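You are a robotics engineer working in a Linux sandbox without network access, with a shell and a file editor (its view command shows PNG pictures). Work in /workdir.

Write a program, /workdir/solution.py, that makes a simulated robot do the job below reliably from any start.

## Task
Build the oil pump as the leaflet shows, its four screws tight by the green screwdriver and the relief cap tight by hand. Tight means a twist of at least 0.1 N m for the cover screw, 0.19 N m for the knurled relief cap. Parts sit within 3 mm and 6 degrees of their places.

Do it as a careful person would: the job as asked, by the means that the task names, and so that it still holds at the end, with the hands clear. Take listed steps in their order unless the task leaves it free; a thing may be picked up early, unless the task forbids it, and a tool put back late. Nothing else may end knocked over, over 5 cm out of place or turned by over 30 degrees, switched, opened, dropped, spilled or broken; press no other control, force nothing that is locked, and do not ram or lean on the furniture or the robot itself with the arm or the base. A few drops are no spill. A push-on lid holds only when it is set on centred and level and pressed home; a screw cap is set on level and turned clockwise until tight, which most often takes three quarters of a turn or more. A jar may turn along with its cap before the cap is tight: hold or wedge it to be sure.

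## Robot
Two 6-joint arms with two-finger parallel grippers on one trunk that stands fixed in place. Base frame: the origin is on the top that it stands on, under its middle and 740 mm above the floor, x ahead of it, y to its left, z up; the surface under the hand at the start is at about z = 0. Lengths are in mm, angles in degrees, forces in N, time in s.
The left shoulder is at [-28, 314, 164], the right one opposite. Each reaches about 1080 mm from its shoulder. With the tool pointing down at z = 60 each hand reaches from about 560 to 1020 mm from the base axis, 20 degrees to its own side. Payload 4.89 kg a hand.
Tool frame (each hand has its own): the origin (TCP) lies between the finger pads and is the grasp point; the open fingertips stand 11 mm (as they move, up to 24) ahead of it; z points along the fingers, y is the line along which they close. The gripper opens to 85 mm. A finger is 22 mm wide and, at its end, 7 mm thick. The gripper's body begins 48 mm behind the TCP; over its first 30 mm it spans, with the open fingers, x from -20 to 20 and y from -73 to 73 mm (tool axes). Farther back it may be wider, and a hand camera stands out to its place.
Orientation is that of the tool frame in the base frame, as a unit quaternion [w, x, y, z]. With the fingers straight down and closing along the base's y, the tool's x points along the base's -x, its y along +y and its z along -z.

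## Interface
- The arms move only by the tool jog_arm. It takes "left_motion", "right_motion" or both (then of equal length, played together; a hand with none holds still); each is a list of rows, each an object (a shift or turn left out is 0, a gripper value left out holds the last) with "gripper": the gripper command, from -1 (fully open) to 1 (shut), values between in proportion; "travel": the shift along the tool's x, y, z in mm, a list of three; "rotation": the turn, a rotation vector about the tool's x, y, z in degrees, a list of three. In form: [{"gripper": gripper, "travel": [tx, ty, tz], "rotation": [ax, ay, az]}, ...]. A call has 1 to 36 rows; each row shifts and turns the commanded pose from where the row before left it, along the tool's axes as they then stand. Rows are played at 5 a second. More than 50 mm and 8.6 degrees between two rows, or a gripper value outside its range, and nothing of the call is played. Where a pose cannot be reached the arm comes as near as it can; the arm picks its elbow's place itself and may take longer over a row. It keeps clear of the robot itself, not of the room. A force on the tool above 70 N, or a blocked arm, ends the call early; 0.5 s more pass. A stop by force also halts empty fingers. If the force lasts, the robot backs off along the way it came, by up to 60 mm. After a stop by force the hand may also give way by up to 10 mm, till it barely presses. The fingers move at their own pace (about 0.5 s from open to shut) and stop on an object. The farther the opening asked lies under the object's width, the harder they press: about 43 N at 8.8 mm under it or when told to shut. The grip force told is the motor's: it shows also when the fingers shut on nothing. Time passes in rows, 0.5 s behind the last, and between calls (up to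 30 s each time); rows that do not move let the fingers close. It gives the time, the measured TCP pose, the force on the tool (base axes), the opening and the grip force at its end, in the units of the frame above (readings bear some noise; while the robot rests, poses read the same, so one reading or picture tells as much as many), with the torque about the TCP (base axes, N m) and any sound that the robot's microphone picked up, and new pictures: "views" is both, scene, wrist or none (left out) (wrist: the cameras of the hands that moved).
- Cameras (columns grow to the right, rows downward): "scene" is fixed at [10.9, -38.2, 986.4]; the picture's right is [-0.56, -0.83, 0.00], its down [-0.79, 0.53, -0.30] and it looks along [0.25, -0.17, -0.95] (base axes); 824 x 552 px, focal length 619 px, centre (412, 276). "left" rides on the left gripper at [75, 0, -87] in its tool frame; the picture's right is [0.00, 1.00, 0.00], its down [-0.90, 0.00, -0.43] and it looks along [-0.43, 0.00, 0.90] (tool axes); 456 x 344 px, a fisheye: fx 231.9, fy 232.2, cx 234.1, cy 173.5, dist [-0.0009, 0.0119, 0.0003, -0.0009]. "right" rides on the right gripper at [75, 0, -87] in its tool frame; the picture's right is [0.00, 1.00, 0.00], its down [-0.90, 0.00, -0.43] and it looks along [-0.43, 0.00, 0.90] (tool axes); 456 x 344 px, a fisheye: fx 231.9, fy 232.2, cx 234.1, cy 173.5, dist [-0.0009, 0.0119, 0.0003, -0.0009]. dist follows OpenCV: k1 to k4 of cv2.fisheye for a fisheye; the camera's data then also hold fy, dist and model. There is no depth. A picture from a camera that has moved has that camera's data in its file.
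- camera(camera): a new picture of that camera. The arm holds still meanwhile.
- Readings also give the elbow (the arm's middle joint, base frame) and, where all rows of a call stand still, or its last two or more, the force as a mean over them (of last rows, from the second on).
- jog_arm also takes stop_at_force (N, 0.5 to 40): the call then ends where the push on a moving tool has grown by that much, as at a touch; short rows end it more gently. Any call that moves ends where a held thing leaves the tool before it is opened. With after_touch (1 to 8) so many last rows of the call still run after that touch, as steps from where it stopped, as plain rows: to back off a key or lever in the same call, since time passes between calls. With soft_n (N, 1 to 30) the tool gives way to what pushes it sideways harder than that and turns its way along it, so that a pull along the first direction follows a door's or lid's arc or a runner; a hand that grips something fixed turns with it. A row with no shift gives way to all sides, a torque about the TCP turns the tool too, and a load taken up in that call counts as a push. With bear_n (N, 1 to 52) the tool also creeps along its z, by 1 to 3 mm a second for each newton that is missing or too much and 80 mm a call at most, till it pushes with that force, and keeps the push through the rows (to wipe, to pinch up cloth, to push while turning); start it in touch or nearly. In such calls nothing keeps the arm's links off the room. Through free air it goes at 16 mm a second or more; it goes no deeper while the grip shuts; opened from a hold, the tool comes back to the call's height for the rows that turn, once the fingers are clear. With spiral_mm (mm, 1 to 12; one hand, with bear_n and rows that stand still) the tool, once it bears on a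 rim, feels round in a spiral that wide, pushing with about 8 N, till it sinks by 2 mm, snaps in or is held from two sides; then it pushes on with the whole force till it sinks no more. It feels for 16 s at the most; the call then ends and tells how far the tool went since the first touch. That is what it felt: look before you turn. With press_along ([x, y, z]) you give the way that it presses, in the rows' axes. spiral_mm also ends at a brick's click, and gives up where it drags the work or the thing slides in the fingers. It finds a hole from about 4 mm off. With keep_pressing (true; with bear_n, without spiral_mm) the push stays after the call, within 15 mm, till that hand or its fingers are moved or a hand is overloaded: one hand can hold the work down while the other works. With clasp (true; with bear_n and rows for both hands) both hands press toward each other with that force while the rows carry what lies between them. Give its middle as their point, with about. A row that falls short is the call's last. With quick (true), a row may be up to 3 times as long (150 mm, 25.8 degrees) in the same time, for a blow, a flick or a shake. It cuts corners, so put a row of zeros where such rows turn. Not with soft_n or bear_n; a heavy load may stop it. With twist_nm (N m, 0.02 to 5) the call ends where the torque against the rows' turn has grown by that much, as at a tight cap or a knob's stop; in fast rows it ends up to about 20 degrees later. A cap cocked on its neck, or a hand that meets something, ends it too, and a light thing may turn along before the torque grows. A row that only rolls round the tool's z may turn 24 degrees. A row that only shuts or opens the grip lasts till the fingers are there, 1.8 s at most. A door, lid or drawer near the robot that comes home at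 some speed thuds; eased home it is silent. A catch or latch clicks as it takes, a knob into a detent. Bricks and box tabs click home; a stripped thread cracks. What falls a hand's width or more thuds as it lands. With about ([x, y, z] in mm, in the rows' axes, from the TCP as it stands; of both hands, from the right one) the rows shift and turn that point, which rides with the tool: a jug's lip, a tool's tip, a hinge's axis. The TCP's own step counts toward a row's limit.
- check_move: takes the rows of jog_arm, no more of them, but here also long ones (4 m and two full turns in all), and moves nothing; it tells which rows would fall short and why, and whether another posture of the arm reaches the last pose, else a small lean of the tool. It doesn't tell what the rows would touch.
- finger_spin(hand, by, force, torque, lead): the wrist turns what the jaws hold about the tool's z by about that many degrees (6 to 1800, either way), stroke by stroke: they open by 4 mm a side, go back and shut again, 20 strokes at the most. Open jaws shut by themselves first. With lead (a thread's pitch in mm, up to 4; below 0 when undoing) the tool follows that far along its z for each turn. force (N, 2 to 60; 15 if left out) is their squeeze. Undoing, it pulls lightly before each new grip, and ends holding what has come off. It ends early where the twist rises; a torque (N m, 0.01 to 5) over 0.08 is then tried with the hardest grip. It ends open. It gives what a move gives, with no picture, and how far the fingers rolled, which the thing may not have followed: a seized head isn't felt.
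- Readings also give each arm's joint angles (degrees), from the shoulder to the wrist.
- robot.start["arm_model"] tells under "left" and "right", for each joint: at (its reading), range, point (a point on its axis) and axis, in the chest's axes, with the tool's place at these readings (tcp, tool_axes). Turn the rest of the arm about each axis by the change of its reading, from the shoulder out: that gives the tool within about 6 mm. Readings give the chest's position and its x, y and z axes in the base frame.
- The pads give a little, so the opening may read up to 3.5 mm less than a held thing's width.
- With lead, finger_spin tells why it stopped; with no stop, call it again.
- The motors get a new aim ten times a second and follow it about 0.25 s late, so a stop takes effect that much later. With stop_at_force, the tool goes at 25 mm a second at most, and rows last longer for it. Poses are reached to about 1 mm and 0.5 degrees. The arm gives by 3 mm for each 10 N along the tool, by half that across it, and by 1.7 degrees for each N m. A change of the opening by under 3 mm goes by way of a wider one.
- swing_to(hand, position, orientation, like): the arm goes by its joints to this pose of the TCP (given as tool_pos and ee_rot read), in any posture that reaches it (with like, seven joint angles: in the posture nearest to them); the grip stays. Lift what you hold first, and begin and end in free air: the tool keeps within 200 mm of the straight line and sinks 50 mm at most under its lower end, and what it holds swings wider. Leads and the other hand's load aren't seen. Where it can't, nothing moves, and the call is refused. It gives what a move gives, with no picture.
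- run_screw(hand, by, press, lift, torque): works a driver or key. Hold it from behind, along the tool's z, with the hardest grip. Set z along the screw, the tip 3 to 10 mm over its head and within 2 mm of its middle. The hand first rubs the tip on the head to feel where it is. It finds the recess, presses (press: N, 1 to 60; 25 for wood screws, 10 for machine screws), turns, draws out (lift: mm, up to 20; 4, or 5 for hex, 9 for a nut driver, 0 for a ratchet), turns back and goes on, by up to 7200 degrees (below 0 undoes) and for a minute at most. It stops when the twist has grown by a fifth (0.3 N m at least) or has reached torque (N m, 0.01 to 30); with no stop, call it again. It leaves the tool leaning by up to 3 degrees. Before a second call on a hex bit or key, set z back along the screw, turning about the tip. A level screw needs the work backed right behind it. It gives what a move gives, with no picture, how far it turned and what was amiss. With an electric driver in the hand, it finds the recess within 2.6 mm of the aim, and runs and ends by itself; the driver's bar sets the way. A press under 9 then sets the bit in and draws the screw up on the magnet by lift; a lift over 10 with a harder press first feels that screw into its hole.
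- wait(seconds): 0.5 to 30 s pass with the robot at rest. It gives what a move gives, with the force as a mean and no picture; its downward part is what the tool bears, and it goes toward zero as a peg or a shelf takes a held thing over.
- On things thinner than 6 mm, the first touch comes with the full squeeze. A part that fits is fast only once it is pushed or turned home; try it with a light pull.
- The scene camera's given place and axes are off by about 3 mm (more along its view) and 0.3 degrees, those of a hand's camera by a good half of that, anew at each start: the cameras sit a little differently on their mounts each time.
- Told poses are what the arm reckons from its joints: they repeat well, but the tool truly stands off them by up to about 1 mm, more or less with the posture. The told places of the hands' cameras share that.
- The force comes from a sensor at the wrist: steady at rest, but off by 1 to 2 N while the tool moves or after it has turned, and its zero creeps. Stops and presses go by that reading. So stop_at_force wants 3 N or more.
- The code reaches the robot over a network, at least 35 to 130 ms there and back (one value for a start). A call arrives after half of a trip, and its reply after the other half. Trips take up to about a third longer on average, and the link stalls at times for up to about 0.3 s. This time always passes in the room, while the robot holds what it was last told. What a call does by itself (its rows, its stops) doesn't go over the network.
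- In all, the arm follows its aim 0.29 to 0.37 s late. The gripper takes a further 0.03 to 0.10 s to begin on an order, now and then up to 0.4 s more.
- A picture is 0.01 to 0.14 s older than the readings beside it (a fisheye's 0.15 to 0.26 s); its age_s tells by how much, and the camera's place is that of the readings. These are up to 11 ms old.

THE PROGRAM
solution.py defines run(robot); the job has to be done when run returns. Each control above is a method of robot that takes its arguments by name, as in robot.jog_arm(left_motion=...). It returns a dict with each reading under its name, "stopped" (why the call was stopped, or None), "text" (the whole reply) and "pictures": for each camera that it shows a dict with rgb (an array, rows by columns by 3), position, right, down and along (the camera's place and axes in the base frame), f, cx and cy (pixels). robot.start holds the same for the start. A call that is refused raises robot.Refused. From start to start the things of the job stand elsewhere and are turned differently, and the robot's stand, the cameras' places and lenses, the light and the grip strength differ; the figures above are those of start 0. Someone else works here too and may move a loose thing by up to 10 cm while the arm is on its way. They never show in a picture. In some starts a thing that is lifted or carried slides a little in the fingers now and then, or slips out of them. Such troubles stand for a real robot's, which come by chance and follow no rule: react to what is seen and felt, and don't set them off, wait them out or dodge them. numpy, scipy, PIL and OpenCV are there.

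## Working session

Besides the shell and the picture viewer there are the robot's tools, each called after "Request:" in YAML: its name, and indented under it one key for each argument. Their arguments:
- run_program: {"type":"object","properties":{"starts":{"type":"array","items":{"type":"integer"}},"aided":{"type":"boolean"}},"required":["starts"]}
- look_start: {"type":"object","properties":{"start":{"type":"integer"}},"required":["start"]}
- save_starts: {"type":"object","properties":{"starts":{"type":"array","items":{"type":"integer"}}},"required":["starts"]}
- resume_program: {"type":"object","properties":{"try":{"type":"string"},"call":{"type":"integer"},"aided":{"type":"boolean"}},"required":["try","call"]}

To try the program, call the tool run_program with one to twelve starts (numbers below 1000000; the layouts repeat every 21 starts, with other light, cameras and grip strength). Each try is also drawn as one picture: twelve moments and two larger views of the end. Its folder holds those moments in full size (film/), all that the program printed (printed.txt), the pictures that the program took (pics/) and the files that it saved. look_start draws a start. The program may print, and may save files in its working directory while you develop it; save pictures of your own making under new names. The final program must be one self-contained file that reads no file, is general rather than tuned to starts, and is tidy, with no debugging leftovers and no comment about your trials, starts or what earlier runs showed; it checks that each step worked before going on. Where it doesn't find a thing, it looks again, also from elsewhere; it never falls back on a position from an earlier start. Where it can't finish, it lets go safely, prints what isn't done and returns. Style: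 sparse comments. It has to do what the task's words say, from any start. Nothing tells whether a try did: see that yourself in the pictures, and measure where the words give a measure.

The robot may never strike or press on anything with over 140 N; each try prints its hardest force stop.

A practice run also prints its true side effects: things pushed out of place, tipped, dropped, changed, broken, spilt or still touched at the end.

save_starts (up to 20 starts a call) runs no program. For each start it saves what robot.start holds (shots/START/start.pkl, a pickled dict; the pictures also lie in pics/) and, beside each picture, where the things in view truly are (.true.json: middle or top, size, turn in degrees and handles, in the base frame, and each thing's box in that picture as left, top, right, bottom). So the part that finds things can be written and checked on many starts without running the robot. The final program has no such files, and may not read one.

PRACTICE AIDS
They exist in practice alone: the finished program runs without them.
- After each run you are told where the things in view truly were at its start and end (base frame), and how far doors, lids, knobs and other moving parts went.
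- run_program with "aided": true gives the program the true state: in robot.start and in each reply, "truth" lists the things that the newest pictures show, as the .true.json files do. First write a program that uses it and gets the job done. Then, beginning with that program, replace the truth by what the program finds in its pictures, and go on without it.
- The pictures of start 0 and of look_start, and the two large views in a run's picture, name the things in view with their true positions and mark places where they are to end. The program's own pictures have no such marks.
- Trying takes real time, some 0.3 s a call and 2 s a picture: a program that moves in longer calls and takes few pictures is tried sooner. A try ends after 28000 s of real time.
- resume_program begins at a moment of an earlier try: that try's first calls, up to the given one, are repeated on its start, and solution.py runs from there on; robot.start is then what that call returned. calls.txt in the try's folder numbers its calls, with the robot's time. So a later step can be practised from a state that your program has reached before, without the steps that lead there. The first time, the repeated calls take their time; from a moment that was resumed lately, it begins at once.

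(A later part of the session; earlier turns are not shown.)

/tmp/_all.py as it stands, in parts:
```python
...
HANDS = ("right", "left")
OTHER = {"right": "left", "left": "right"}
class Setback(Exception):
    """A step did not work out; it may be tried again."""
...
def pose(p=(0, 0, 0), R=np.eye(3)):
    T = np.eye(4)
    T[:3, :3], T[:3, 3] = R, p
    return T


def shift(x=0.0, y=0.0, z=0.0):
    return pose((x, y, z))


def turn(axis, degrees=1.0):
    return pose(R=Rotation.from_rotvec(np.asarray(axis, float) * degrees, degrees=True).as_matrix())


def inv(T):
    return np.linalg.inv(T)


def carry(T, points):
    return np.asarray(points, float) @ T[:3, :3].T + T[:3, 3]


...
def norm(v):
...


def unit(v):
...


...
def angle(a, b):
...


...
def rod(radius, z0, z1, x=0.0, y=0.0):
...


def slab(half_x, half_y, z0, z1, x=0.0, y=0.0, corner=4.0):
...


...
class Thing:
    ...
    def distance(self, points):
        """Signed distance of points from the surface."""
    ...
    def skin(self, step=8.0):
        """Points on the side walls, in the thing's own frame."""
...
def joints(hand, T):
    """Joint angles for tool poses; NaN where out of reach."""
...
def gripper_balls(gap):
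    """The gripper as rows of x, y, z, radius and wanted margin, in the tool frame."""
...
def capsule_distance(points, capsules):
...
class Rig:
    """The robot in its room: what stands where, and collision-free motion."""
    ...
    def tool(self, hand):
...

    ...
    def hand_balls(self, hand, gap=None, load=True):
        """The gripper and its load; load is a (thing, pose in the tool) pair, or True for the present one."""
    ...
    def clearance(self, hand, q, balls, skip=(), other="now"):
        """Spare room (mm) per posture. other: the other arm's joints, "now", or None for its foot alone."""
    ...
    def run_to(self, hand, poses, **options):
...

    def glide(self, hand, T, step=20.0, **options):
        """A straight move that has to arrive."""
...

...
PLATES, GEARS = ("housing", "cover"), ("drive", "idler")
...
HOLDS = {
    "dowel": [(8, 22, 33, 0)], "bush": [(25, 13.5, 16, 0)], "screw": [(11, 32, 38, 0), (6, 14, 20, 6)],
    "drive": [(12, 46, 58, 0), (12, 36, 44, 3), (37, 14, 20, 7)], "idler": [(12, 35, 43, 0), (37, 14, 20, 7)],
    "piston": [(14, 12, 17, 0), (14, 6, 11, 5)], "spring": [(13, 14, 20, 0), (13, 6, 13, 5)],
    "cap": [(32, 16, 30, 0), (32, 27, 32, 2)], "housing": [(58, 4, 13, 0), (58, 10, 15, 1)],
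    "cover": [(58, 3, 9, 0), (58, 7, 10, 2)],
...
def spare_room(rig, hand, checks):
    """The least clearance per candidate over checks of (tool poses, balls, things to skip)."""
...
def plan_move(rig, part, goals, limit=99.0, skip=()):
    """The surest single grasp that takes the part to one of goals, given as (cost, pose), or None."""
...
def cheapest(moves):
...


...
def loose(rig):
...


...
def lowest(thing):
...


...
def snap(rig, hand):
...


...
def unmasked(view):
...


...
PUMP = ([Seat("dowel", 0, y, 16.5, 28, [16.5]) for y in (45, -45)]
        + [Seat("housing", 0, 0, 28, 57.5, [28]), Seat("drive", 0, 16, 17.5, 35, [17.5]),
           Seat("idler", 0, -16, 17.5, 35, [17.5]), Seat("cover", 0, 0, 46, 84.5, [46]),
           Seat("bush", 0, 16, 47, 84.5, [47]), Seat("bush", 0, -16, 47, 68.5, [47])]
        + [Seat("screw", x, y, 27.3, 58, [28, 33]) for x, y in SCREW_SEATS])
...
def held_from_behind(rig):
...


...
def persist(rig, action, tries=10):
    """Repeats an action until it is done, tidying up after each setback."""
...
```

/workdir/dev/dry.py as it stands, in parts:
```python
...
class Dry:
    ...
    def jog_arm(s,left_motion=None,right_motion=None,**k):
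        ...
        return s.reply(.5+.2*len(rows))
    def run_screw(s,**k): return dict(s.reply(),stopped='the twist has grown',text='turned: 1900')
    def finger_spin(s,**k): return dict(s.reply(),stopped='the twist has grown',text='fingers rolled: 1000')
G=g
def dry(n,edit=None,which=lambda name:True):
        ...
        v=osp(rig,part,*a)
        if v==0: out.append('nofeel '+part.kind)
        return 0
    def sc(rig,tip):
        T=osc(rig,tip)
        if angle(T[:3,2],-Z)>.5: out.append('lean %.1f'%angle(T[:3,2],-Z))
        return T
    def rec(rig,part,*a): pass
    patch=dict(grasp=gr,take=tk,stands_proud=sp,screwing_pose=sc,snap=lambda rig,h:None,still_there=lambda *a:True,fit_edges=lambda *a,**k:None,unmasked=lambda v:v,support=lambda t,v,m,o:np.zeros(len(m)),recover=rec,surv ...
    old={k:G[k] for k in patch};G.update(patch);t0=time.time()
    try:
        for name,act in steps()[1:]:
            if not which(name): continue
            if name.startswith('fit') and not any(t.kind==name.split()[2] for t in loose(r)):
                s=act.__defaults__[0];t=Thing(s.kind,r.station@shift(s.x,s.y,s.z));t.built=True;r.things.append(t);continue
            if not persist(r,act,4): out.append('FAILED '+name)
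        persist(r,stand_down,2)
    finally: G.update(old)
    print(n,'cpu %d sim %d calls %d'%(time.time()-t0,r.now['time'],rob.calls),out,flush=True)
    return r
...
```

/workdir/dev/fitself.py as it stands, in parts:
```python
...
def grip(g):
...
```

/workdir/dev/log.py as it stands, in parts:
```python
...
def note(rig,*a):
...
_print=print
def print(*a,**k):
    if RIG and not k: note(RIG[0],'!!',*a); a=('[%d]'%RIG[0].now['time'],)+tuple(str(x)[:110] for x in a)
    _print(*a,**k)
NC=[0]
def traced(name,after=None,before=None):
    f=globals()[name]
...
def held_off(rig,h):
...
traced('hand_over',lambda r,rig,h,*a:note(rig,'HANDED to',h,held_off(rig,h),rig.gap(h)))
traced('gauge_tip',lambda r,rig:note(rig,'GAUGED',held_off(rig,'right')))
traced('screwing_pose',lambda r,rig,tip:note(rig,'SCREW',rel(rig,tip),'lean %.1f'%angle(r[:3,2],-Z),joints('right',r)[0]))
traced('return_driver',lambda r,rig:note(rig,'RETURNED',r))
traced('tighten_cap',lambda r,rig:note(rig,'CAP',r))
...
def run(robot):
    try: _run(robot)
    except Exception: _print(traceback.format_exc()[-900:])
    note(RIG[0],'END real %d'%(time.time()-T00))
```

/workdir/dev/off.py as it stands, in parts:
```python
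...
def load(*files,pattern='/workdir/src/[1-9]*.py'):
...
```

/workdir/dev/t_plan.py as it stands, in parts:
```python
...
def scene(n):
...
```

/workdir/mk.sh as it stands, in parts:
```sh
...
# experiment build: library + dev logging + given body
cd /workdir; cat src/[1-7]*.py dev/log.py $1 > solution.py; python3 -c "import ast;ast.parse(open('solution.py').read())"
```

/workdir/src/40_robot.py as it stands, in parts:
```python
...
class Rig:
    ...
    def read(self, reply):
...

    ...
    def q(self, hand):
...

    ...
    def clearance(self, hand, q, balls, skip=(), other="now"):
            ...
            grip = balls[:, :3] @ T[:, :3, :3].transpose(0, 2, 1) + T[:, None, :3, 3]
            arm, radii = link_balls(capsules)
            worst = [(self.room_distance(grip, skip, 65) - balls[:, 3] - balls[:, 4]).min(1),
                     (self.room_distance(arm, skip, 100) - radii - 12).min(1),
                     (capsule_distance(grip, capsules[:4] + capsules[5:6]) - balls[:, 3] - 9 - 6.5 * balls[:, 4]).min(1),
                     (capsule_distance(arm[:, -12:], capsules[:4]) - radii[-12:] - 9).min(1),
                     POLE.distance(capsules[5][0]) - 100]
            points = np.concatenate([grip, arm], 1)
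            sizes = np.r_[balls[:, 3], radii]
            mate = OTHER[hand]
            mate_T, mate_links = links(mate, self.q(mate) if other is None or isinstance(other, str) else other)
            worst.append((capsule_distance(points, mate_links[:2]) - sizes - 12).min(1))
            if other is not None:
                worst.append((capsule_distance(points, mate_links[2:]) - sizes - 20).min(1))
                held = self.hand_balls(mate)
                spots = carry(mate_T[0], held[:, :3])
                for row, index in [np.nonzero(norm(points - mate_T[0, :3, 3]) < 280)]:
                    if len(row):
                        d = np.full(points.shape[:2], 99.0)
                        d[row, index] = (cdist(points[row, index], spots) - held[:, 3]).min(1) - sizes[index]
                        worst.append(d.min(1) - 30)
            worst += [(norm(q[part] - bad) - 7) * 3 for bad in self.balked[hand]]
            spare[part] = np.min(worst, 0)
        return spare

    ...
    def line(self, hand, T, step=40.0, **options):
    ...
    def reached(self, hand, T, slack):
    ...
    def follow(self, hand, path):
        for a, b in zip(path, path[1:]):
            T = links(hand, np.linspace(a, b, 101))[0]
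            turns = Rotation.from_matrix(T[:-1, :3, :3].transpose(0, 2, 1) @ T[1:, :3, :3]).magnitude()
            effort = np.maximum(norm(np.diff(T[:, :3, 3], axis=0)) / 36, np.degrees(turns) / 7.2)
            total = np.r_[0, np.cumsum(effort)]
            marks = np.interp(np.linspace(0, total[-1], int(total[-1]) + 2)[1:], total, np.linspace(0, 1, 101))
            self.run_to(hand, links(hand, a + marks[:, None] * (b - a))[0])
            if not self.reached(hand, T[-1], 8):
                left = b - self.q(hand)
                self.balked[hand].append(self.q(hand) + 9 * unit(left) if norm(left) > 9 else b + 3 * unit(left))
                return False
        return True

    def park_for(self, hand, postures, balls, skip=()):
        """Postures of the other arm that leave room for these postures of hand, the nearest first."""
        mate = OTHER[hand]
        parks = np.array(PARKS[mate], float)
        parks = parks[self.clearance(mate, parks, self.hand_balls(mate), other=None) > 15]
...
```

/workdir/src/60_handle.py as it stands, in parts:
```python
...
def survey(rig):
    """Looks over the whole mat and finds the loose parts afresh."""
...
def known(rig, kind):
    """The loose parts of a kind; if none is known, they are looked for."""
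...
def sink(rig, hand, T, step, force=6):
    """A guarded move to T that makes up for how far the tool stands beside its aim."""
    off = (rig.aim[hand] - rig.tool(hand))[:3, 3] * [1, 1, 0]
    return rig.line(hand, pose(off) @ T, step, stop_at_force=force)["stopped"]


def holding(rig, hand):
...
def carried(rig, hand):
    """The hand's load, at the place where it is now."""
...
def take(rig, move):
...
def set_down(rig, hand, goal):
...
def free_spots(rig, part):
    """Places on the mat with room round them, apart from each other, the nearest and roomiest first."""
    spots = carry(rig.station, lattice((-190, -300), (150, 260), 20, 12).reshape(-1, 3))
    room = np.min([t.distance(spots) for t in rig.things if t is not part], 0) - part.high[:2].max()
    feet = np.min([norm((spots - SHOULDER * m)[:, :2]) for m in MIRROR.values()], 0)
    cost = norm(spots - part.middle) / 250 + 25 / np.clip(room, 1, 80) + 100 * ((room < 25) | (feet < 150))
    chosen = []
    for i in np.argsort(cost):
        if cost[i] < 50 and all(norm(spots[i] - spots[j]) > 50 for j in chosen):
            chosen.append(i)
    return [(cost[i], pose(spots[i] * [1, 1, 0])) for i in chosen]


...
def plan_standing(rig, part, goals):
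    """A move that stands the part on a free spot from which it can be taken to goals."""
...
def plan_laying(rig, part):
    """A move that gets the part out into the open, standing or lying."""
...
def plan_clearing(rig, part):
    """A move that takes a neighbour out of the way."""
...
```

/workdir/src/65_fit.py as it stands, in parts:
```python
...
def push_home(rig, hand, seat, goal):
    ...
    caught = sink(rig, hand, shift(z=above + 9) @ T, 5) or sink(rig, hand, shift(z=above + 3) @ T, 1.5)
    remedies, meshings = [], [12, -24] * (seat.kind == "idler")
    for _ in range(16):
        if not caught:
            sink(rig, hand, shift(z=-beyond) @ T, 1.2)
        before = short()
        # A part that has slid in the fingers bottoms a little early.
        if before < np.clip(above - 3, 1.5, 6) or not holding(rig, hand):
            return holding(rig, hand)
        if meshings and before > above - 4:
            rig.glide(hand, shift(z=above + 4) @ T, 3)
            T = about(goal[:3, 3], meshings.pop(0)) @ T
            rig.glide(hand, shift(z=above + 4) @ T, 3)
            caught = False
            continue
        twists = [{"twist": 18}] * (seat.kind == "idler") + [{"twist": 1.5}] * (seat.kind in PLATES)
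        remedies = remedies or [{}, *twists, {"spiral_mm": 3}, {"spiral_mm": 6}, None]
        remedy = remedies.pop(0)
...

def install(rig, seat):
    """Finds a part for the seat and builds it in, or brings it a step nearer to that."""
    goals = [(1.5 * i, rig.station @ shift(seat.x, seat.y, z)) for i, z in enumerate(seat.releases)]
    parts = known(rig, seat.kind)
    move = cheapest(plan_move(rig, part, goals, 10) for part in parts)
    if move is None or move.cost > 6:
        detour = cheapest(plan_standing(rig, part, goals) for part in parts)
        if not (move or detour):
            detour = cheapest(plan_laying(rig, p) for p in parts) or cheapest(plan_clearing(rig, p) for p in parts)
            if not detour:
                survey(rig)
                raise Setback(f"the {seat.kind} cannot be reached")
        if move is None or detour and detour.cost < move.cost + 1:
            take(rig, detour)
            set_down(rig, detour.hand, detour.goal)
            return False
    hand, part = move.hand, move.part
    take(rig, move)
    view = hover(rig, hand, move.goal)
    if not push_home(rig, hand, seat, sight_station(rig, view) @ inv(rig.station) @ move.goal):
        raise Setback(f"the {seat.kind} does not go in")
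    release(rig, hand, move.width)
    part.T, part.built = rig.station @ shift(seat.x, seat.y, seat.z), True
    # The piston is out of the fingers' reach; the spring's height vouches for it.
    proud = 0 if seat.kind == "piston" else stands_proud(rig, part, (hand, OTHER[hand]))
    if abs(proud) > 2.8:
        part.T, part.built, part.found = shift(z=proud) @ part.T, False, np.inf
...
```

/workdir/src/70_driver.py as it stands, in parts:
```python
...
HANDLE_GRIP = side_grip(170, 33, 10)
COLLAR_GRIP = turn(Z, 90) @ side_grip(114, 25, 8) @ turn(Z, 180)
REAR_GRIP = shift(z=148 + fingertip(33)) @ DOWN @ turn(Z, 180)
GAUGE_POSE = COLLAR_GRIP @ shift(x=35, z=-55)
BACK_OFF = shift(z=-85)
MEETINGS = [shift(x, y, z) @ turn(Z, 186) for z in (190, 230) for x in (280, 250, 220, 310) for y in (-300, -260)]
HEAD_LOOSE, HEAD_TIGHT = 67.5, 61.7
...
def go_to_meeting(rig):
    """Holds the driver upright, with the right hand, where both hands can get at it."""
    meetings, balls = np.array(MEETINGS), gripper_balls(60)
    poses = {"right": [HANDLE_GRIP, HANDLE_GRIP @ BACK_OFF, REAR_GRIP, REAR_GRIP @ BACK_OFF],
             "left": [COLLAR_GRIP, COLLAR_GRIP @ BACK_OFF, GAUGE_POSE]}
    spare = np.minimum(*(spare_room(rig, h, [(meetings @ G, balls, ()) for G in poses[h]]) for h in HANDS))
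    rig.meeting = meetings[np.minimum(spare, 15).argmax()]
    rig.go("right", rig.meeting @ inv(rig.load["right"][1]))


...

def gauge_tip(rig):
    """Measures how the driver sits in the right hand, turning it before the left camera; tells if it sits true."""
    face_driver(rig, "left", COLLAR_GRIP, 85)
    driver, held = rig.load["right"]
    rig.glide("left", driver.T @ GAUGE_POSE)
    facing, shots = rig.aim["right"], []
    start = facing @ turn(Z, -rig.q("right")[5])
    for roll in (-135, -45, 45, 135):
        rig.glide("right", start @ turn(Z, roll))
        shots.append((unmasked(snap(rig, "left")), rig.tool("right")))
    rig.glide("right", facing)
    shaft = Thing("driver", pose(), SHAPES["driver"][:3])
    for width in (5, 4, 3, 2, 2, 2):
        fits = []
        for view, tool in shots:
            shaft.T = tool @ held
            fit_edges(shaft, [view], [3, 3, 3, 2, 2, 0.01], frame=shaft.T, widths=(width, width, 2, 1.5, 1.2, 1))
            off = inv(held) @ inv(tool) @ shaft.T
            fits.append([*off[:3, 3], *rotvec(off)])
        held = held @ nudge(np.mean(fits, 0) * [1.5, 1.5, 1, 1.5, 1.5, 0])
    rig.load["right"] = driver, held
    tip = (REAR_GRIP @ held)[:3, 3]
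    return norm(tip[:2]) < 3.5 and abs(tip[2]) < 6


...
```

```bash
cd /workdir; python3 - <<'E'
import re
def sub(f,a,b):
    s=open(f).read(); assert s.count(a)==1,(f,a,s.count(a)); open(f,'w').write(s.replace(a,b))
sub('src/40_robot.py','''            sizes = np.r_[balls[:, 3], radii]
            mate = OTHER[hand]
''','''            sizes = np.r_[balls[:, 3], radii]
            berth = sizes + np.r_[20 + 6 * balls[:, 4], 39 + 0 * radii]
            mate = OTHER[hand]
''')
sub('src/40_robot.py','''            worst.append((capsule_distance(points, mate_links[:2]) - sizes - 12).min(1))
            if other is not None:
                worst.append((capsule_distance(points, mate_links[2:]) - sizes - 20).min(1))
''','''            worst.append((capsule_distance(points, mate_links[:2 if other is None else None]) - berth).min(1))
            if other is not None:
''')
sub('src/40_robot.py','''            if not self.reached(hand, T[-1], 8):
                left = b - self.q(hand)
                self.balked[hand].append(self.q(hand) + 9 * unit(left) if norm(left) > 9 else b + 3 * unit(left))
                return False
        return True
''','''            if not self.reached(hand, T[-1], 8):
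                self.shun(hand, b)
                return False
        return True

    def shun(self, hand, goal):
        """Remembers where the arm would not go on toward these joint angles."""
        left = np.nan_to_num(goal - self.q(hand))
        self.balked[hand].append(self.q(hand) + min(norm(left) + 3, 9) * unit(left))
''')
sub('src/60_handle.py','''    return rig.line(hand, pose(off) @ T, step, stop_at_force=force)["stopped"]
''','''    touch = rig.line(hand, pose(off) @ T, step, stop_at_force=force)["stopped"]
    if not touch and not rig.reached(hand, T, 5):
        rig.shun(hand, joints(hand, T)[0])
        raise Setback("the arm holds back")
    return touch
''')
sub('src/65_fit.py','''            return holding(rig, hand)
        if meshings''','''            astray = norm((carried(rig, hand).T - goal)[:2, 3]) > (6 if seat.kind == "screw" else 3.2)
            return holding(rig, hand) and not astray
        if meshings''')
sub('src/65_fit.py','''def install(rig, seat):
    """Finds a part for the seat and builds it in, or brings it a step nearer to that."""
    goals = [(1.5 * i, rig.station @ shift(seat.x, seat.y, z)) for i, z in enumerate(seat.releases)]
    parts = known(rig, seat.kind)
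    move = cheapest(plan_move(rig, part, goals, 10) for part in parts)
    if move is None or move.cost > 6:
        detour = cheapest(plan_standing(rig, part, goals) for part in parts)
        if not (move or detour):
            detour = cheapest(plan_laying(rig, p) for p in parts) or cheapest(plan_clearing(rig, p) for p in parts)
            if not detour:
                survey(rig)
                raise Setback(f"the {seat.kind} cannot be reached")
        if move is None or detour and detour.cost < move.cost + 1:
            take(rig, detour)
            set_down(rig, detour.hand, detour.goal)
            return False
    hand, part = move.hand, move.part
    take(rig, move)
''','''def next_move(rig, seat):
    """A move toward filling the seat, and whether it ends there."""
    room = Thing("room", rig.station, [slab(29, 54, 29, 100), rod(16, 44, 100, y=-92)])
    intruders = [t for t in loose(rig) if t.kind in HOLDS and room.distance(carry(t.T, t.skin(4))).min() < 3]
    clearing = cheapest(plan_laying(rig, part) for part in intruders)
    if clearing:
        return clearing, False
    goals = [(1.5 * i, rig.station @ shift(seat.x, seat.y, z)) for i, z in enumerate(seat.releases)]
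    parts = known(rig, seat.kind)
    move = cheapest(plan_move(rig, part, goals, 10) for part in parts)
    # Pressed home in a grip from the side, a part may swivel between the pads.
    doubt = 4 * (move is not None and angle(move.grip[:3, 2], -Z) > 40 and seat.kind in GEARS)
    if move and move.cost + doubt < 6:
        return move, True
    detour = cheapest(plan_standing(rig, part, goals) for part in parts)
    if move and not (detour and detour.cost < move.cost + doubt + 1):
        return move, True
    detour = detour or cheapest(plan_laying(rig, p) for p in parts) or cheapest(plan_clearing(rig, p) for p in parts)
    if not detour:
        survey(rig)
        raise Setback(f"the {seat.kind} cannot be reached")
    return detour, False


def install(rig, seat):
    """Finds a part for the seat and builds it in, or brings it a step nearer to that."""
    move, direct = next_move(rig, seat)
    hand, part = move.hand, move.part
    take(rig, move)
    if not direct:
        set_down(rig, hand, move.goal)
        return False
''')
sub('src/60_handle.py','''((room < 25) | (feet < 150))''','''((room < 25) | (feet < 170))''')
E
cat dev/exp.py | head -5; cat dev/data.py | head -60; cat dev/vt.py | head -40
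```

```text
import pickle,time,sys
sys.path.insert(0,'/workdir/dev')
NAMES={'dowel pin':'dowel','gear housing':'housing','long-shafted drive gear':'drive','black idler gear':'idler','pump cover':'cover','bronze bush':'bush','relief piston':'piston','relief spring':'spring','cover screw':'screw','knurled relief cap':'cap','green cross screwdriver':'driver'}
def truth_things(tr):
import pickle,sys,numpy as np
sys.path.insert(0,'/workdir/dev')
from sheet import *
from off import *
SETS={12:'020_start12',0:'021_start0',4:'021_start4',14:'021_start14',16:'021_start16',18:'021_start18',19:'021_start19'}
def data(n): return pickle.load(open(f'/workdir/runs/{SETS[n]}/data.pkl','rb'))
class Still:
    def __init__(s,now): s.start=now
def views_of(g,d,sel=lambda l:True,mount=None):
    out=[]
    for l in d['log']:
        if not sel(l): continue
        r=g['Rig'](Still(l['now']))
        if mount: r.mount=mount
        v=g['View'](r,l['pic'],l['hand']); v.raw=l["pic"]["rgb"]; v.tag=l['tag']; v.truth=l['truth']; v.now=l['now']; out.append(v)
    return out
ST={12:(300,-387),0:(300,-187),4:(300,-487),14:(250,-587),16:(250,-487),18:(250,-437),19:(300,-187)}
def overlay(g,v,things,centre=None,half=60,s=4,others=()):
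    c=v.project(np.array(centre if centre is not None else things[0].middle));x0,y0=np.round(c).astype(int)-half
    M=np.array([[s,0,(-x0+.5)*s-.5],[0,s,(-y0+.5)*s-.5]],float)
    im=cv2.warpAffine(bright(v.raw),M,(2*half*s,2*half*s),flags=cv2.INTER_CUBIC)
    for t in things:
        p,_=g['edges'](t,v.eye,others)
        for u in v.project(p)@M[:,:2].T+M[:,2]:
            cv2.circle(im,(int(round(u[0])),int(round(u[1]))),0 if s<3 else 1,(255,0,255),-1)
    return im
import sys,time;sys.path.insert(0,'/workdir/dev')
from data import *
g=load('/workdir/dev/exp.py');globals().update(g);np.set_printoptions(precision=1,suppress=True,linewidth=200)
cv2.setNumThreads(1)
cal=pickle.load(open('/workdir/v/cal.pkl','rb'))
ERR=[0]
LEAF={12:(324,-25),0:(324,25),4:(324,-25),14:(324,-25),16:(331,-9),18:(293,-27),19:(321,-66)}
def world(n,sel=lambda l:True):
    d=data(n);r=Rig(Still(d['log'][0]['now']));r.station,r.mount=cal[n]
    r.things+=[Thing(k,r.station) for k in('base','gear rack','pin rack','neighbour')]
    r.things.append(Thing('leaflet',r.station@shift(LEAF[n][0]-96.5,LEAF[n][1])@turn(Y,26.8)))
    r.things.append(Thing('leaflet',r.station@shift(227.5,525)@turn(Y,26.8)))
    V=views_of(g,d,sel,r.mount)
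    ERR[0]=(r.station[:3,3]-[*ST[n],0])*[1,1,0]
    return r,V
def truths(V):
    seen={}
    for v in V:
        for t in v.truth:
            for k in [k for k in seen if k[0]==t['name'] and (norm(np.array(k[1])-t['centre'])<6 or t['name'] not in('dowel pin','cover screw','bronze bush'))]: del seen[k]
            seen[t['name'],tuple(t['centre'])]=t
    return truth_things(seen.values())
def compare(found,th,verbose=True):
    found=list(found);bad=0
    for t in sorted(th,key=lambda t:t.kind):
        c=[f for f in found if f.kind==t.kind and norm(f.middle-t.middle)<25]
        if not c: print('   MISSED',t.kind,t.middle,t.raw['tilt']);bad+=1;continue
        f=min(c,key=lambda f:norm(f.middle-t.middle));found.remove(f)
        e=f.middle-t.middle-ERR[0];ang=abs(wrap(heading(f.T[:3,0])-heading(t.T[:3,0]),180)) if t.kind in PLATES else abs(angle(f.axis,Z)-angle(t.axis,Z))
        if verbose or norm(e)>2 or ang>3 or f.quality<.5: print('   %-8s'%t.kind,e,'ang %.1f tilt %d/%d  q %.2f s %d'%(ang,angle(f.axis,Z),angle(t.axis,Z),f.quality,f.score))
    for f in found: print('   EXTRA',f.kind,f.middle,'tilt %d q %.2f s %d'%(angle(f.axis,Z),f.quality,f.score))
```

```bash
cd /workdir; python3 - <<'E'
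def sub(f,a,b):
    s=open(f).read(); assert s.count(a)==1,(f,a,s.count(a)); open(f,'w').write(s.replace(a,b))
sub('dev/dry.py',"""    def run_screw(s,**k): return dict""","""    def run_screw(s,**k):
        s.jog_arm(right_motion=[dict(gripper=1,travel=[0,0,6],rotation=[0,0,0])]);return dict""")
sub('dev/dry.py',"""    def rec(rig,part,*a): pass
""","""    def rec(rig,part,*a): part.T=shift(z=-lowest(part))@part.T
    osk=G['sink']
    def sk(rig,h,T,*a,**k):
        if h=='right' and held_from_behind(rig): T=shift(z=max(0,61.5-(T@rig.load[h][1])[2,3]))@T
        return osk(rig,h,T,*a,**k)
""")
sub('dev/dry.py',"patch=dict(grasp=gr,","patch=dict(sink=sk,grasp=gr,")
sub('dev/dry.py',"if not persist(r,act,4)","if not persist(r,act,6)")
sub('dev/log.py',"""    if RIG and not k: note(RIG[0],'!!',*a); a=""","""    if RIG and not k:
        STREAK[0]+=1
        if STREAK[0]>6: raise KeyboardInterrupt
    if RIG and not k: note(RIG[0],'!!',*a); a=""")
sub('dev/log.py',"NC=[0]\n","NC=[0];STREAK=[0]\n_persist=persist\ndef persist(*a,**k):\n    STREAK[0]=0;return _persist(*a,**k)\n")
sub('dev/log.py',"    except Exception: _print(","    except KeyboardInterrupt: _print('aborted')\n    except Exception: _print(")
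sub('dev/log.py',"note(rig,'GAUGED',held_off(rig,'right'))","note(rig,'GAUGED',r,held_off(rig,'right'))")
sub('dev/log.py',"traced('return_driver'","traced('tighten_screw',lambda r,rig,*a:note(rig,'TIGHT',a))\ntraced('return_driver'")
E
export OMP_NUM_THREADS=1; (time python3 dev/dry.py 0 12 16 19 > /tmp/d1.txt 2>&1 &  python3 dev/dry.py 4 14 18 13 > /tmp/d2.txt 2>&1; wait); cat /tmp/d1.txt /tmp/d2.txt | cut -c1-600
```

```text
setback: the housing does not go in
setback: the housing does not go in
setback: the housing does not go in
setback: the housing does not go in
setback: the housing does not go in
setback: the housing does not go in
setback: the drive does not go in
setback: the drive does not go in
setback: the drive does not go in
setback: the drive does not go in
setback: the drive does not go in
setback: no free way
setback: the cover does not go in
setback: the cover does not go in
setback: the cover does not go in
setback: the cover does not go in
setback: the screw does not go in
setback: the screw does not go in
setback: the screw does not go in
setback: the screw does not go in
setback: the screw does not go in
setback: the screw does not go in
setback: the screw does not go in
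setback: the screw does not go in
setback: the screw does not go in
setback: the screw does not go in
setback: the screw does not go in
setback: the screw does not go in
setback: the screw does not go in
setback: the screw does not go in
setback: the screw does not go in
setback: the screw does not go in
setback: the screw does not go in
setback: the screw does not go in
setback: the screw does not go in
setback: the screw does not go in
UNREACHABLE right [ 280.  -300.   249.9] [np.float64(-3.7143436387971747), np.float64(-41.2361792193401), np.float64(0.0), np.float64(130.0009489148292), np.float64(88.7647696954891), np.float64(90.0), np.float64(170.28565636120283)]
setback: a straight move ended early: out of reach
setback: the cap does not go in
setback: the cap does not go in
setback: the cap does not go in
setback: the cap does not go in
setback: the cap does not go in
setback: the cap does not go in
Traceback (most recent call last):
  File "/workdir/dev/dry.py", line 63, in <module>
    for n in map(int,sys.argv[1:]): dry(n)
                                    ~~~^^^
  File "/workdir/dev/dry.py", line 57, in dry
    if not persist(r,act,6): out.append('FAILED '+name)
           ~~~~~~~^^^^^^^^^
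  File "/tmp/_all.py", line 2003, in persist
    if action(rig, attempt):
       ~~~~~~^^^^^^^^^^^^^^
  File "/tmp/_all.py", line 1992, in <lambda>
    + [("tighten the cap", lambda rig, _: tighten_cap(rig))])
                                          ~~~~~~~~~~~^^^^^
  File "/tmp/_all.py", line 1753, in tighten_cap
    cap = next(t for t in rig.things if t.kind == "cap" and t.built)
StopIteration
setback: the dowel does not go in
setback: the dowel does not go in
setback: the dowel does not go in
setback: the dowel does not go in
setback: the dowel does not go in
setback: the dowel does not go in
setback: the dowel does not go in
setback: no free way
setback: no free way
setback: no free way
setback: no free way
setback: no free way
setback: the drive does not go in
setback: the drive does not go in
setback: the drive does not go in
setback: the drive does not go in
setback: the drive does not go in
setback: the drive does not go in
setback: the idler does not go in
setback: the idler does not go in
setback: the idler does not go in
setback: the idler does not go in
setback: the idler does not go in
setback: the cover does not go in
setback: the cover does not go in
setback: the cover does not go in
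setback: the cover does not go in
setback: the cover does not go in
setback: the bush does not go in
setback: the bush does not go in
setback: the bush does not go in
setback: the bush does not go in
setback: the bush does not go in
setback: the screw does not go in
setback: the screw does not go in
setback: the screw does not go in
setback: the screw does not go in
setback: the screw does not go in
setback: the screw does not go in
setback: the screw does not go in
setback: the screw does not go in
setback: the screw does not go in
setback: the screw does not go in
setback: the screw does not go in
setback: the screw does not go in
setback: the screw does not go in
setback: the screw does not go in
setback: the screw does not go in
setback: the screw does not go in
setback: no free way
setback: no free way
setback: no free way
setback: no free way
setback: no free way
UNREACHABLE right [ 276.1 -300.4  347.7] [np.float64(-7.10401785223732), np.float64(-48.8791835982783), np.float64(0.0), np.float64(120.93353287711784), np.float64(83.75058913090376), np.float64(87.29821003600111), np.float64(167.17276342537855)]
setback: a straight move ended early: out of reach
setback: the piston does not go in
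setback: the piston does not go in
setback: the piston does not go in
setback: the piston does not go in
setback: the piston does not go in
setback: the spring does not go in
setback: the spring does not go in
setback: the spring does not go in
setback: the spring does not go in
setback: the spring does not go in
setback: no free way
setback: the cap does not go in
setback: the cap does not go in
setback: the cap does not go in
setback: the cap does not go in
Traceback (most recent call last):
  File "/workdir/dev/dry.py", line 63, in <module>
    for n in map(int,sys.argv[1:]): dry(n)
                                    ~~~^^^
  File "/workdir/dev/dry.py", line 57, in dry
    if not persist(r,act,6): out.append('FAILED '+name)
           ~~~~~~~^^^^^^^^^
  File "/tmp/_all.py", line 2003, in persist
    if action(rig, attempt):
       ~~~~~~^^^^^^^^^^^^^^
  File "/tmp/_all.py", line 1992, in <lambda>
    + [("tighten the cap", lambda rig, _: tighten_cap(rig))])
                                          ~~~~~~~~~~~^^^^^
  File "/tmp/_all.py", line 1753, in tighten_cap
    cap = next(t for t in rig.things if t.kind == "cap" and t.built)
StopIteration
real	2m0.666s
user	1m59.168s
sys	0m0.383s
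```

```bash
cd /workdir; python3 - <<'E'
def sub(f,a,b):
    s=open(f).read(); assert s.count(a)==1,(f,a,s.count(a)); open(f,'w').write(s.replace(a,b))
sub('dev/dry.py',"if h=='right' and held_from_behind(rig):","if h=='right' and held_from_behind(rig) and rig.load[h][0].kind=='driver':")
sub('src/70_driver.py','''    facing, shots = rig.aim["right"], []
    start = facing @ turn(Z, -rig.q("right")[5])
    for roll in (-135, -45, 45, 135):
        rig.glide("right", start @ turn(Z, roll))
        shots.append((unmasked(snap(rig, "left")), rig.tool("right")))
    rig.glide("right", facing)
''','''    facing, shots = rig.q("right")[5], []
    for roll in (-135, -45, 45, 135):
        roll_to(rig, "right", roll)
        shots.append((unmasked(snap(rig, "left")), rig.tool("right")))
    roll_to(rig, "right", facing)
''')
sub('src/70_driver.py','''def gauge_tip(rig):
''','''def roll_to(rig, hand, roll):
    way = roll - rig.q(hand)[5]
    rig.run_to(hand, [rig.aim[hand] @ turn(Z, a) for a in np.linspace(0, way, int(abs(way) / 8) + 2)[1:]])


def gauge_tip(rig):
''')
E
export OMP_NUM_THREADS=1; (time python3 dev/dry.py 0 12 16 19 > /tmp/d1.txt 2>&1 &  python3 dev/dry.py 4 14 18 13 > /tmp/d2.txt 2>&1; wait); cat /tmp/d1.txt /tmp/d2.txt | cut -c1-600 | uniq -c
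```

```text
      1 0 cpu 37 sim 891 calls 507 ['drive(76) r c11.0 w12 p47->0', 'screw(0) r c4.6 w11 p24->0', 'piston(90) r c11.2 w14 p59->0']
      5 setback: the idler cannot be reached
      6 setback: the piston cannot be reached
      1 12 cpu 79 sim 763 calls 451 ['screw(0) l c5.4 w11 p35->0', 'FAILED fit the idler at (0, -16)', 'bush(0) l c5.2 w25 p24->0', 'screw(0) r c4.5 w11 p23->0', 'FAILED fit the piston at (0, -92)']
      8 setback: no free way to the driver
      1 16 cpu 59 sim 905 calls 504 ['drive(68) l c11.9 w12 p69->89', 'drive(90) l c4.1 w12 p36->0', 'cover(0) r c4.7 w58 p12->0', 'bush(0) r c4.9 w25 p23->0', 'bush(0) r c6.4 w25 p35->0', 'screw(0) r c3.1 w11 p11->0', 'screw(0) r c3.4 w11 p11->0', 'screw(0) r c3.4 w11 p12->0', 'lean 1.5', 'lean 2.5', 'lean 4.5', 'FAILED put the screwdriver back']
      1 UNREACHABLE left [197.4  19.  273.4] [np.float64(65.2108030105966), np.float64(13.11830581229242), np.float64(0.0), np.float64(86.51299318230022), np.float64(66.99194620837275), np.float64(110.25488295740206), np.float64(-165.31610755561817)]
      1 19 cpu 54 sim 911 calls 549 ['FAILED fit the idler at (0, -16)', 'screw(0) r c3.3 w11 p12->0', 'screw(0) l c4.8 w11 p24->0', 'piston(0) l c5.1 w14 p24->0']
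      1 4 cpu 19 sim 766 calls 459 ['bush(0) l c5.0 w25 p24->0']
      8 setback: no free way to the driver
      1 14 cpu 26 sim 813 calls 494 ['housing(0) r c3.1 w58 p11->0', 'drive(107) l c18.6 w37 p87->89', 'drive(89) r c6.0 w12 p47->0', 'screw(0) r c3.2 w11 p11->0', 'lean 1.5', 'FAILED put the screwdriver back']
     16 setback: no free way
      6 setback: no free way to the driver
      6 setback: no free way
      2 setback: no free way to the driver
      1 18 cpu 287 sim 965 calls 543 ['bush(0) r c5.0 w25 p23->0', 'screw(0) r c3.3 w11 p11->0', 'screw(0) r c3.4 w11 p11->0', 'screw(0) r c3.6 w11 p11->0', 'screw(0) r c3.7 w11 p12->0', 'screw(0) r c5.3 w11 p0->0', 'screw(0) r c7.9 w11 p0->0', 'screw(0) r c10.2 w11 p0->0', 'screw(0) r c10.3 w11 p11->0', 'screw(0) r c10.3 w11 p11->0', 'screw(0) r c10.3 w11 p11->0', 'FAILED fit the screw at (20, -43)', 'FAILED tighten the screw at (20, 43)', 'lean 3.5', 'lean 2.5', 'FAILED put the screwdriver back', 'piston(90) r c21.4 w14 p68->0', 'FAILED fit the piston at (0, -92)']
      1 13 cpu 26 sim 775 calls 464 ['screw(0) r c3.8 w11 p12->0', 'screw(0) r c5.3 w11 p24->0']
real	3m51.076s
user	3m48.960s
sys	0m0.227s
```

```bash
cd /workdir; cat dev/off.py | head -30
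```

```text
import glob,json,pickle,sys
def load(*files,pattern='/workdir/src/[1-9]*.py'):
    g={}
    src=''.join(open(f).read() for f in sorted(glob.glob(pattern)))+''.join(open(f).read() for f in files)
    open('/tmp/_all.py','w').write(src)
    exec(compile(src,'/tmp/_all.py','exec'),g); return g
class Fake:
    def __init__(s,n):
        s.start=pickle.load(open(f'/workdir/shots/{n}/start.pkl','rb'))
        seen=[]
        for f in glob.glob(f'/workdir/shots/{n}/**/*.true.json',recursive=True):
            t=json.load(open(f))
            for x in (t if isinstance(t,list) else t.get('things',t)):
                if not any(y['name']==x['name'] and y['centre']==x['centre'] for y in seen): seen.append(x)
        s.start['truth']=seen
```

```bash
cd /workdir; python3 - <<'E'
def sub(f,a,b):
    s=open(f).read(); assert s.count(a)==1,(f,a,s.count(a)); open(f,'w').write(s.replace(a,b))
sub('dev/off.py',"    open('/tmp/_all.py'","    src=src.replace('spare[part] = np.min(worst, 0)','spare[part] = np.min(worst, 0);self.worst=np.array(worst)')\n    open('/tmp/_all.py'")
E
cat > /tmp/dbg1.py <<'E'
import sys;sys.path.insert(0,'/workdir/dev')
from dry import *
ot=Rig.travel
def tr(s,h,goal,tries):
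    ok=ot(s,h,goal,tries)
    if not ok:
        s.clearance(h,goal,s.hand_balls(h));w=s.worst.ravel().copy() if np.isfinite(goal).all() else None;s.clearance(h,s.q(h),s.hand_balls(h))
        print('TRAVEL fail',h,s.q(h),'->',goal,'other',s.q(OTHER[h]),'\n  goal',w,'start',s.worst.ravel(),s.meeting is not None and s.meeting[:3,3])
    return ok
Rig.travel=tr
n=int(sys.argv[1]);key=sys.argv[2]
def edit(r):
    if key=='back':
        for s in PUMP:
            t=next((t for t in loose(r) if t.kind==s.kind),None)
            if t: t.T=r.station@shift(s.x,s.y,s.z);t.built=True
dry(n,edit,lambda name: key!='back' or 'screwdriver' in name or 'tighten the screw' in name)
E
export OMP_NUM_THREADS=1; python3 /tmp/dbg1.py 14 back 2>&1 | head -12 | cut -c1-400 &  python3 /tmp/dbg1.py 16 back 2>&1 | head -12 | cut -c1-400; wait
```

```text
TRAVEL fail right [ -5.2 -41.9  99.8  57.9  90.  -11.2] -> [ 2.5 17.6 88.6 16.2 93.5 -0. ] other [ 57.8  33.  110.8 233.8  63.8   0. ] 
  goal [174.7  44.4  36.2 237.6 393.3  49.6 -14.4] start [395.2  91.9  76.5 278.9 297.   91.    8.3] [ 220. -300.  190.]
setback: no free way to the driver
TRAVEL fail right [ -5.2 -41.9  99.8  57.9  90.  -11.2] -> [ 2.5 17.6 88.6 16.2 93.5 -0. ] other [ 57.8  33.  110.8 233.8  63.8   0. ] 
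  goal [174.7  44.4  36.2 237.6 393.3  49.6 -14.4] start [395.2  91.9  76.5 278.9 297.   91.    8.3] [ 220. -300.  190.]
setback: no free way to the driver
TRAVEL fail right [ -5.2 -41.9  99.8  57.9  90.  -11.2] -> [ 2.5 17.6 88.6 16.2 93.5 -0. ] other [ 57.8  33.  110.8 233.8  63.8   0. ] 
  goal [174.7  44.4  36.2 237.6 393.3  49.6 -14.4] start [395.2  91.9  76.5 278.9 297.   91.    8.3] [ 220. -300.  190.]
setback: no free way to the driver
TRAVEL fail right [ -5.2 -41.9  99.8  57.9  90.  -11.2] -> [ 2.5 17.6 88.6 16.2 93.5 -0. ] other [ 57.8  33.  110.8 233.8  63.8   0. ] 
  goal [174.7  44.4  36.2 237.6 393.3  49.6 -14.4] start [395.2  91.9  76.5 278.9 297.   91.    8.3] [ 220. -300.  190.]
setback: no free way to the driver
TRAVEL fail right [ -5.2 -38.8  92.3  53.4  90.  -11.2] -> [ 2.5 16.3 84.2 10.5 93.5 -0. ] other [ 57.8  28.5 109.9 228.4  63.8   0. ] 
  goal [174.7  44.4  31.2 233.1 389.   44.2 -22.8] start [395.2  91.9  72.7 283.9 293.  117.4   8.3] [ 220. -300.  230.]
setback: no free way to the driver
TRAVEL fail right [ -5.2 -38.8  92.3  53.4  90.  -11.2] -> [ 2.5 16.3 84.2 10.5 93.5 -0. ] other [ 57.8  28.5 109.9 228.4  63.8   0. ] 
  goal [174.7  44.4  31.2 233.1 389.   44.2 -22.8] start [395.2  91.9  72.7 283.9 293.  117.4   8.3] [ 220. -300.  230.]
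setback: no free way to the driver
TRAVEL fail right [ -5.2 -38.8  92.3  53.4  90.  -11.2] -> [ 2.5 16.3 84.2 10.5 93.5 -0. ] other [ 57.8  28.5 109.9 228.4  63.8   0. ] 
  goal [174.7  44.4  31.2 233.1 389.   44.2 -22.8] start [395.2  91.9  72.7 283.9 293.  117.4   8.3] [ 220. -300.  230.]
setback: no free way to the driver
TRAVEL fail right [ -5.2 -38.8  92.3  53.4  90.  -11.2] -> [ 2.5 16.3 84.2 10.5 93.5 -0. ] other [ 57.8  28.5 109.9 228.4  63.8   0. ] 
  goal [174.7  44.4  31.2 233.1 389.   44.2 -22.8] start [395.2  91.9  72.7 283.9 293.  117.4   8.3] [ 220. -300.  230.]
setback: no free way to the driver
```

```bash
cd /workdir; python3 - <<'E'
def sub(f,a,b):
    s=open(f).read(); assert s.count(a)==1,(f,a,s.count(a)); open(f,'w').write(s.replace(a,b))
sub('src/40_robot.py','''                spots = carry(mate_T[0], held[:, :3])
                for row, index in [np.nonzero(norm(points - mate_T[0, :3, 3]) < 280)]:
                    if len(row):
                        d = np.full(points.shape[:2], 99.0)
                        d[row, index] = (cdist(points[row, index], spots) - held[:, 3]).min(1) - sizes[index]
                        worst.append(d.min(1) - 30)
''','''                spots, reach = carry(mate_T[0], held[:, :3]), np.where(held[:, 3] > 0, held[:, 3] + 30, 12)
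                near = norm(points - mate_T[0, :3, 3]) < 280
                d = np.full(near.shape, 150.0)
                d[near] = (cdist(points[near], spots) - reach).min(1)
                worst.append((d - sizes).min(1))
''')
sub('src/70_driver.py','''    meetings, balls = np.array(MEETINGS), gripper_balls(60)
''','''    meetings, driver = np.array(MEETINGS), rig.load["right"][0]
''')
sub('src/70_driver.py','''    spare = np.minimum(*(spare_room(rig, h, [(meetings @ G, balls, ()) for G in poses[h]]) for h in HANDS))
''','''    checks = {h: [(meetings @ G, rig.hand_balls(h, 60, (driver, inv(G))), ()) for G in poses[h]] for h in HANDS}
    spare = np.minimum(*(spare_room(rig, h, checks[h]) for h in HANDS))
''')
sub('src/70_driver.py','''for z in (190, 230) for x''','''for z in (190, 230, 150) for x''')
E
cat > /tmp/dbg2.py <<'E'
import sys;sys.path.insert(0,'/workdir/dev')
from dry import *
for n in (0,2,8,12,14,16,18,19):
    r=scene(n)
    for s in PUMP:
        t=next((t for t in loose(r) if t.kind==s.kind),None)
        if t: t.T=r.station@shift(s.x,s.y,s.z);t.built=True
    driver=[t for t in r.things if t.kind=='driver'][0];r.load['right']=(driver,inv(HANDLE_GRIP))
    meetings=np.array(MEETINGS)
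    poses = {"right": [HANDLE_GRIP, HANDLE_GRIP @ BACK_OFF, REAR_GRIP, REAR_GRIP @ BACK_OFF],"left": [COLLAR_GRIP, COLLAR_GRIP @ BACK_OFF, GAUGE_POSE]}
    checks = {h: [(meetings @ G, r.hand_balls(h, 60, (driver, inv(G))), ()) for G in poses[h]] for h in HANDS}
    sp=[spare_room(r, h, checks[h]) for h in HANDS]
    k=np.minimum(np.minimum(*sp),15).argmax();print(n,meetings[k][:3,3],sp[0][k],sp[1][k],np.minimum(*sp).round())
E
python3 /tmp/dbg2.py
```

```text
0 [ 280. -300.  190.] 32.63836170561767 25.52029897823644 [26. 22. 24. 21. 19. 20.  4.  4. 25. 22. 20. 19. 14. 13.  4.  4.  6. -0. 19.  2. 18. 11. -8. -8.]
2 [ 280. -300.  230.] 24.76230463136031 21.572025930438755 [-16. -13. -16.  -1. -13.  11. -25. -26.  22.  20.  20.  19.  14.  13.   4.   4. -21. -21. -21. -21. -21. -21. -20. -28.]
8 [ 280. -260.  190.] 34.41350985871668 15.999999999999886 [ 13.  16.  16.  16.  16.  16.  -3.   4.  25.  22.  20.  19.  14.  13.   4.   4. -20.  -3. -10. -24.  -1. -24. -31. -18.]
12 [ 280. -300.  230.] 24.76230463136031 24.673723093310286 [-15. -16. -16. -16. -16. -16.  -8. -16.  25.  22.  20.  19.  14.  13.   4.   4. -21. -12. -21. -17. -21. -17. -21.  -8.]
14 [ 220. -300.  190.] 18.939165216969755 16.016488328428764 [-16. -16.   2.  14.  16.  16. -46. -46. -16. -16.  14.  14.  14.  13. -46. -46. -31. -23. -30. -14. -18. -24. -46. -46.]
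16 [ 250. -260.  230.] 14.413509858716907 14.685524028684725 [-26. -26. -22. -24. -16. -11. -46. -46. -16. -16.  14.  14.  14.  13. -46. -46. -17. -31. -20. -24. -21. -21. -46. -46.]
18 [ 250. -260.  230.] 14.413509858716907 16.949771038855047 [-16. -26. -16. -19. -16. -16. -46. -46. -16. -16.  14.  14.  14.  13. -46. -46. -28. -16. -21. -20.  -6. -21. -30.  -3.]
19 [ 280. -300.  190.] 32.63836170561767 25.52029897823644 [26. 22. 24. 21. 19. 20.  4.  4. 25. 22. 20. 19. 14. 13.  4.  4.  5. -0. 19.  2. 18. 11. -8. -8.]
```

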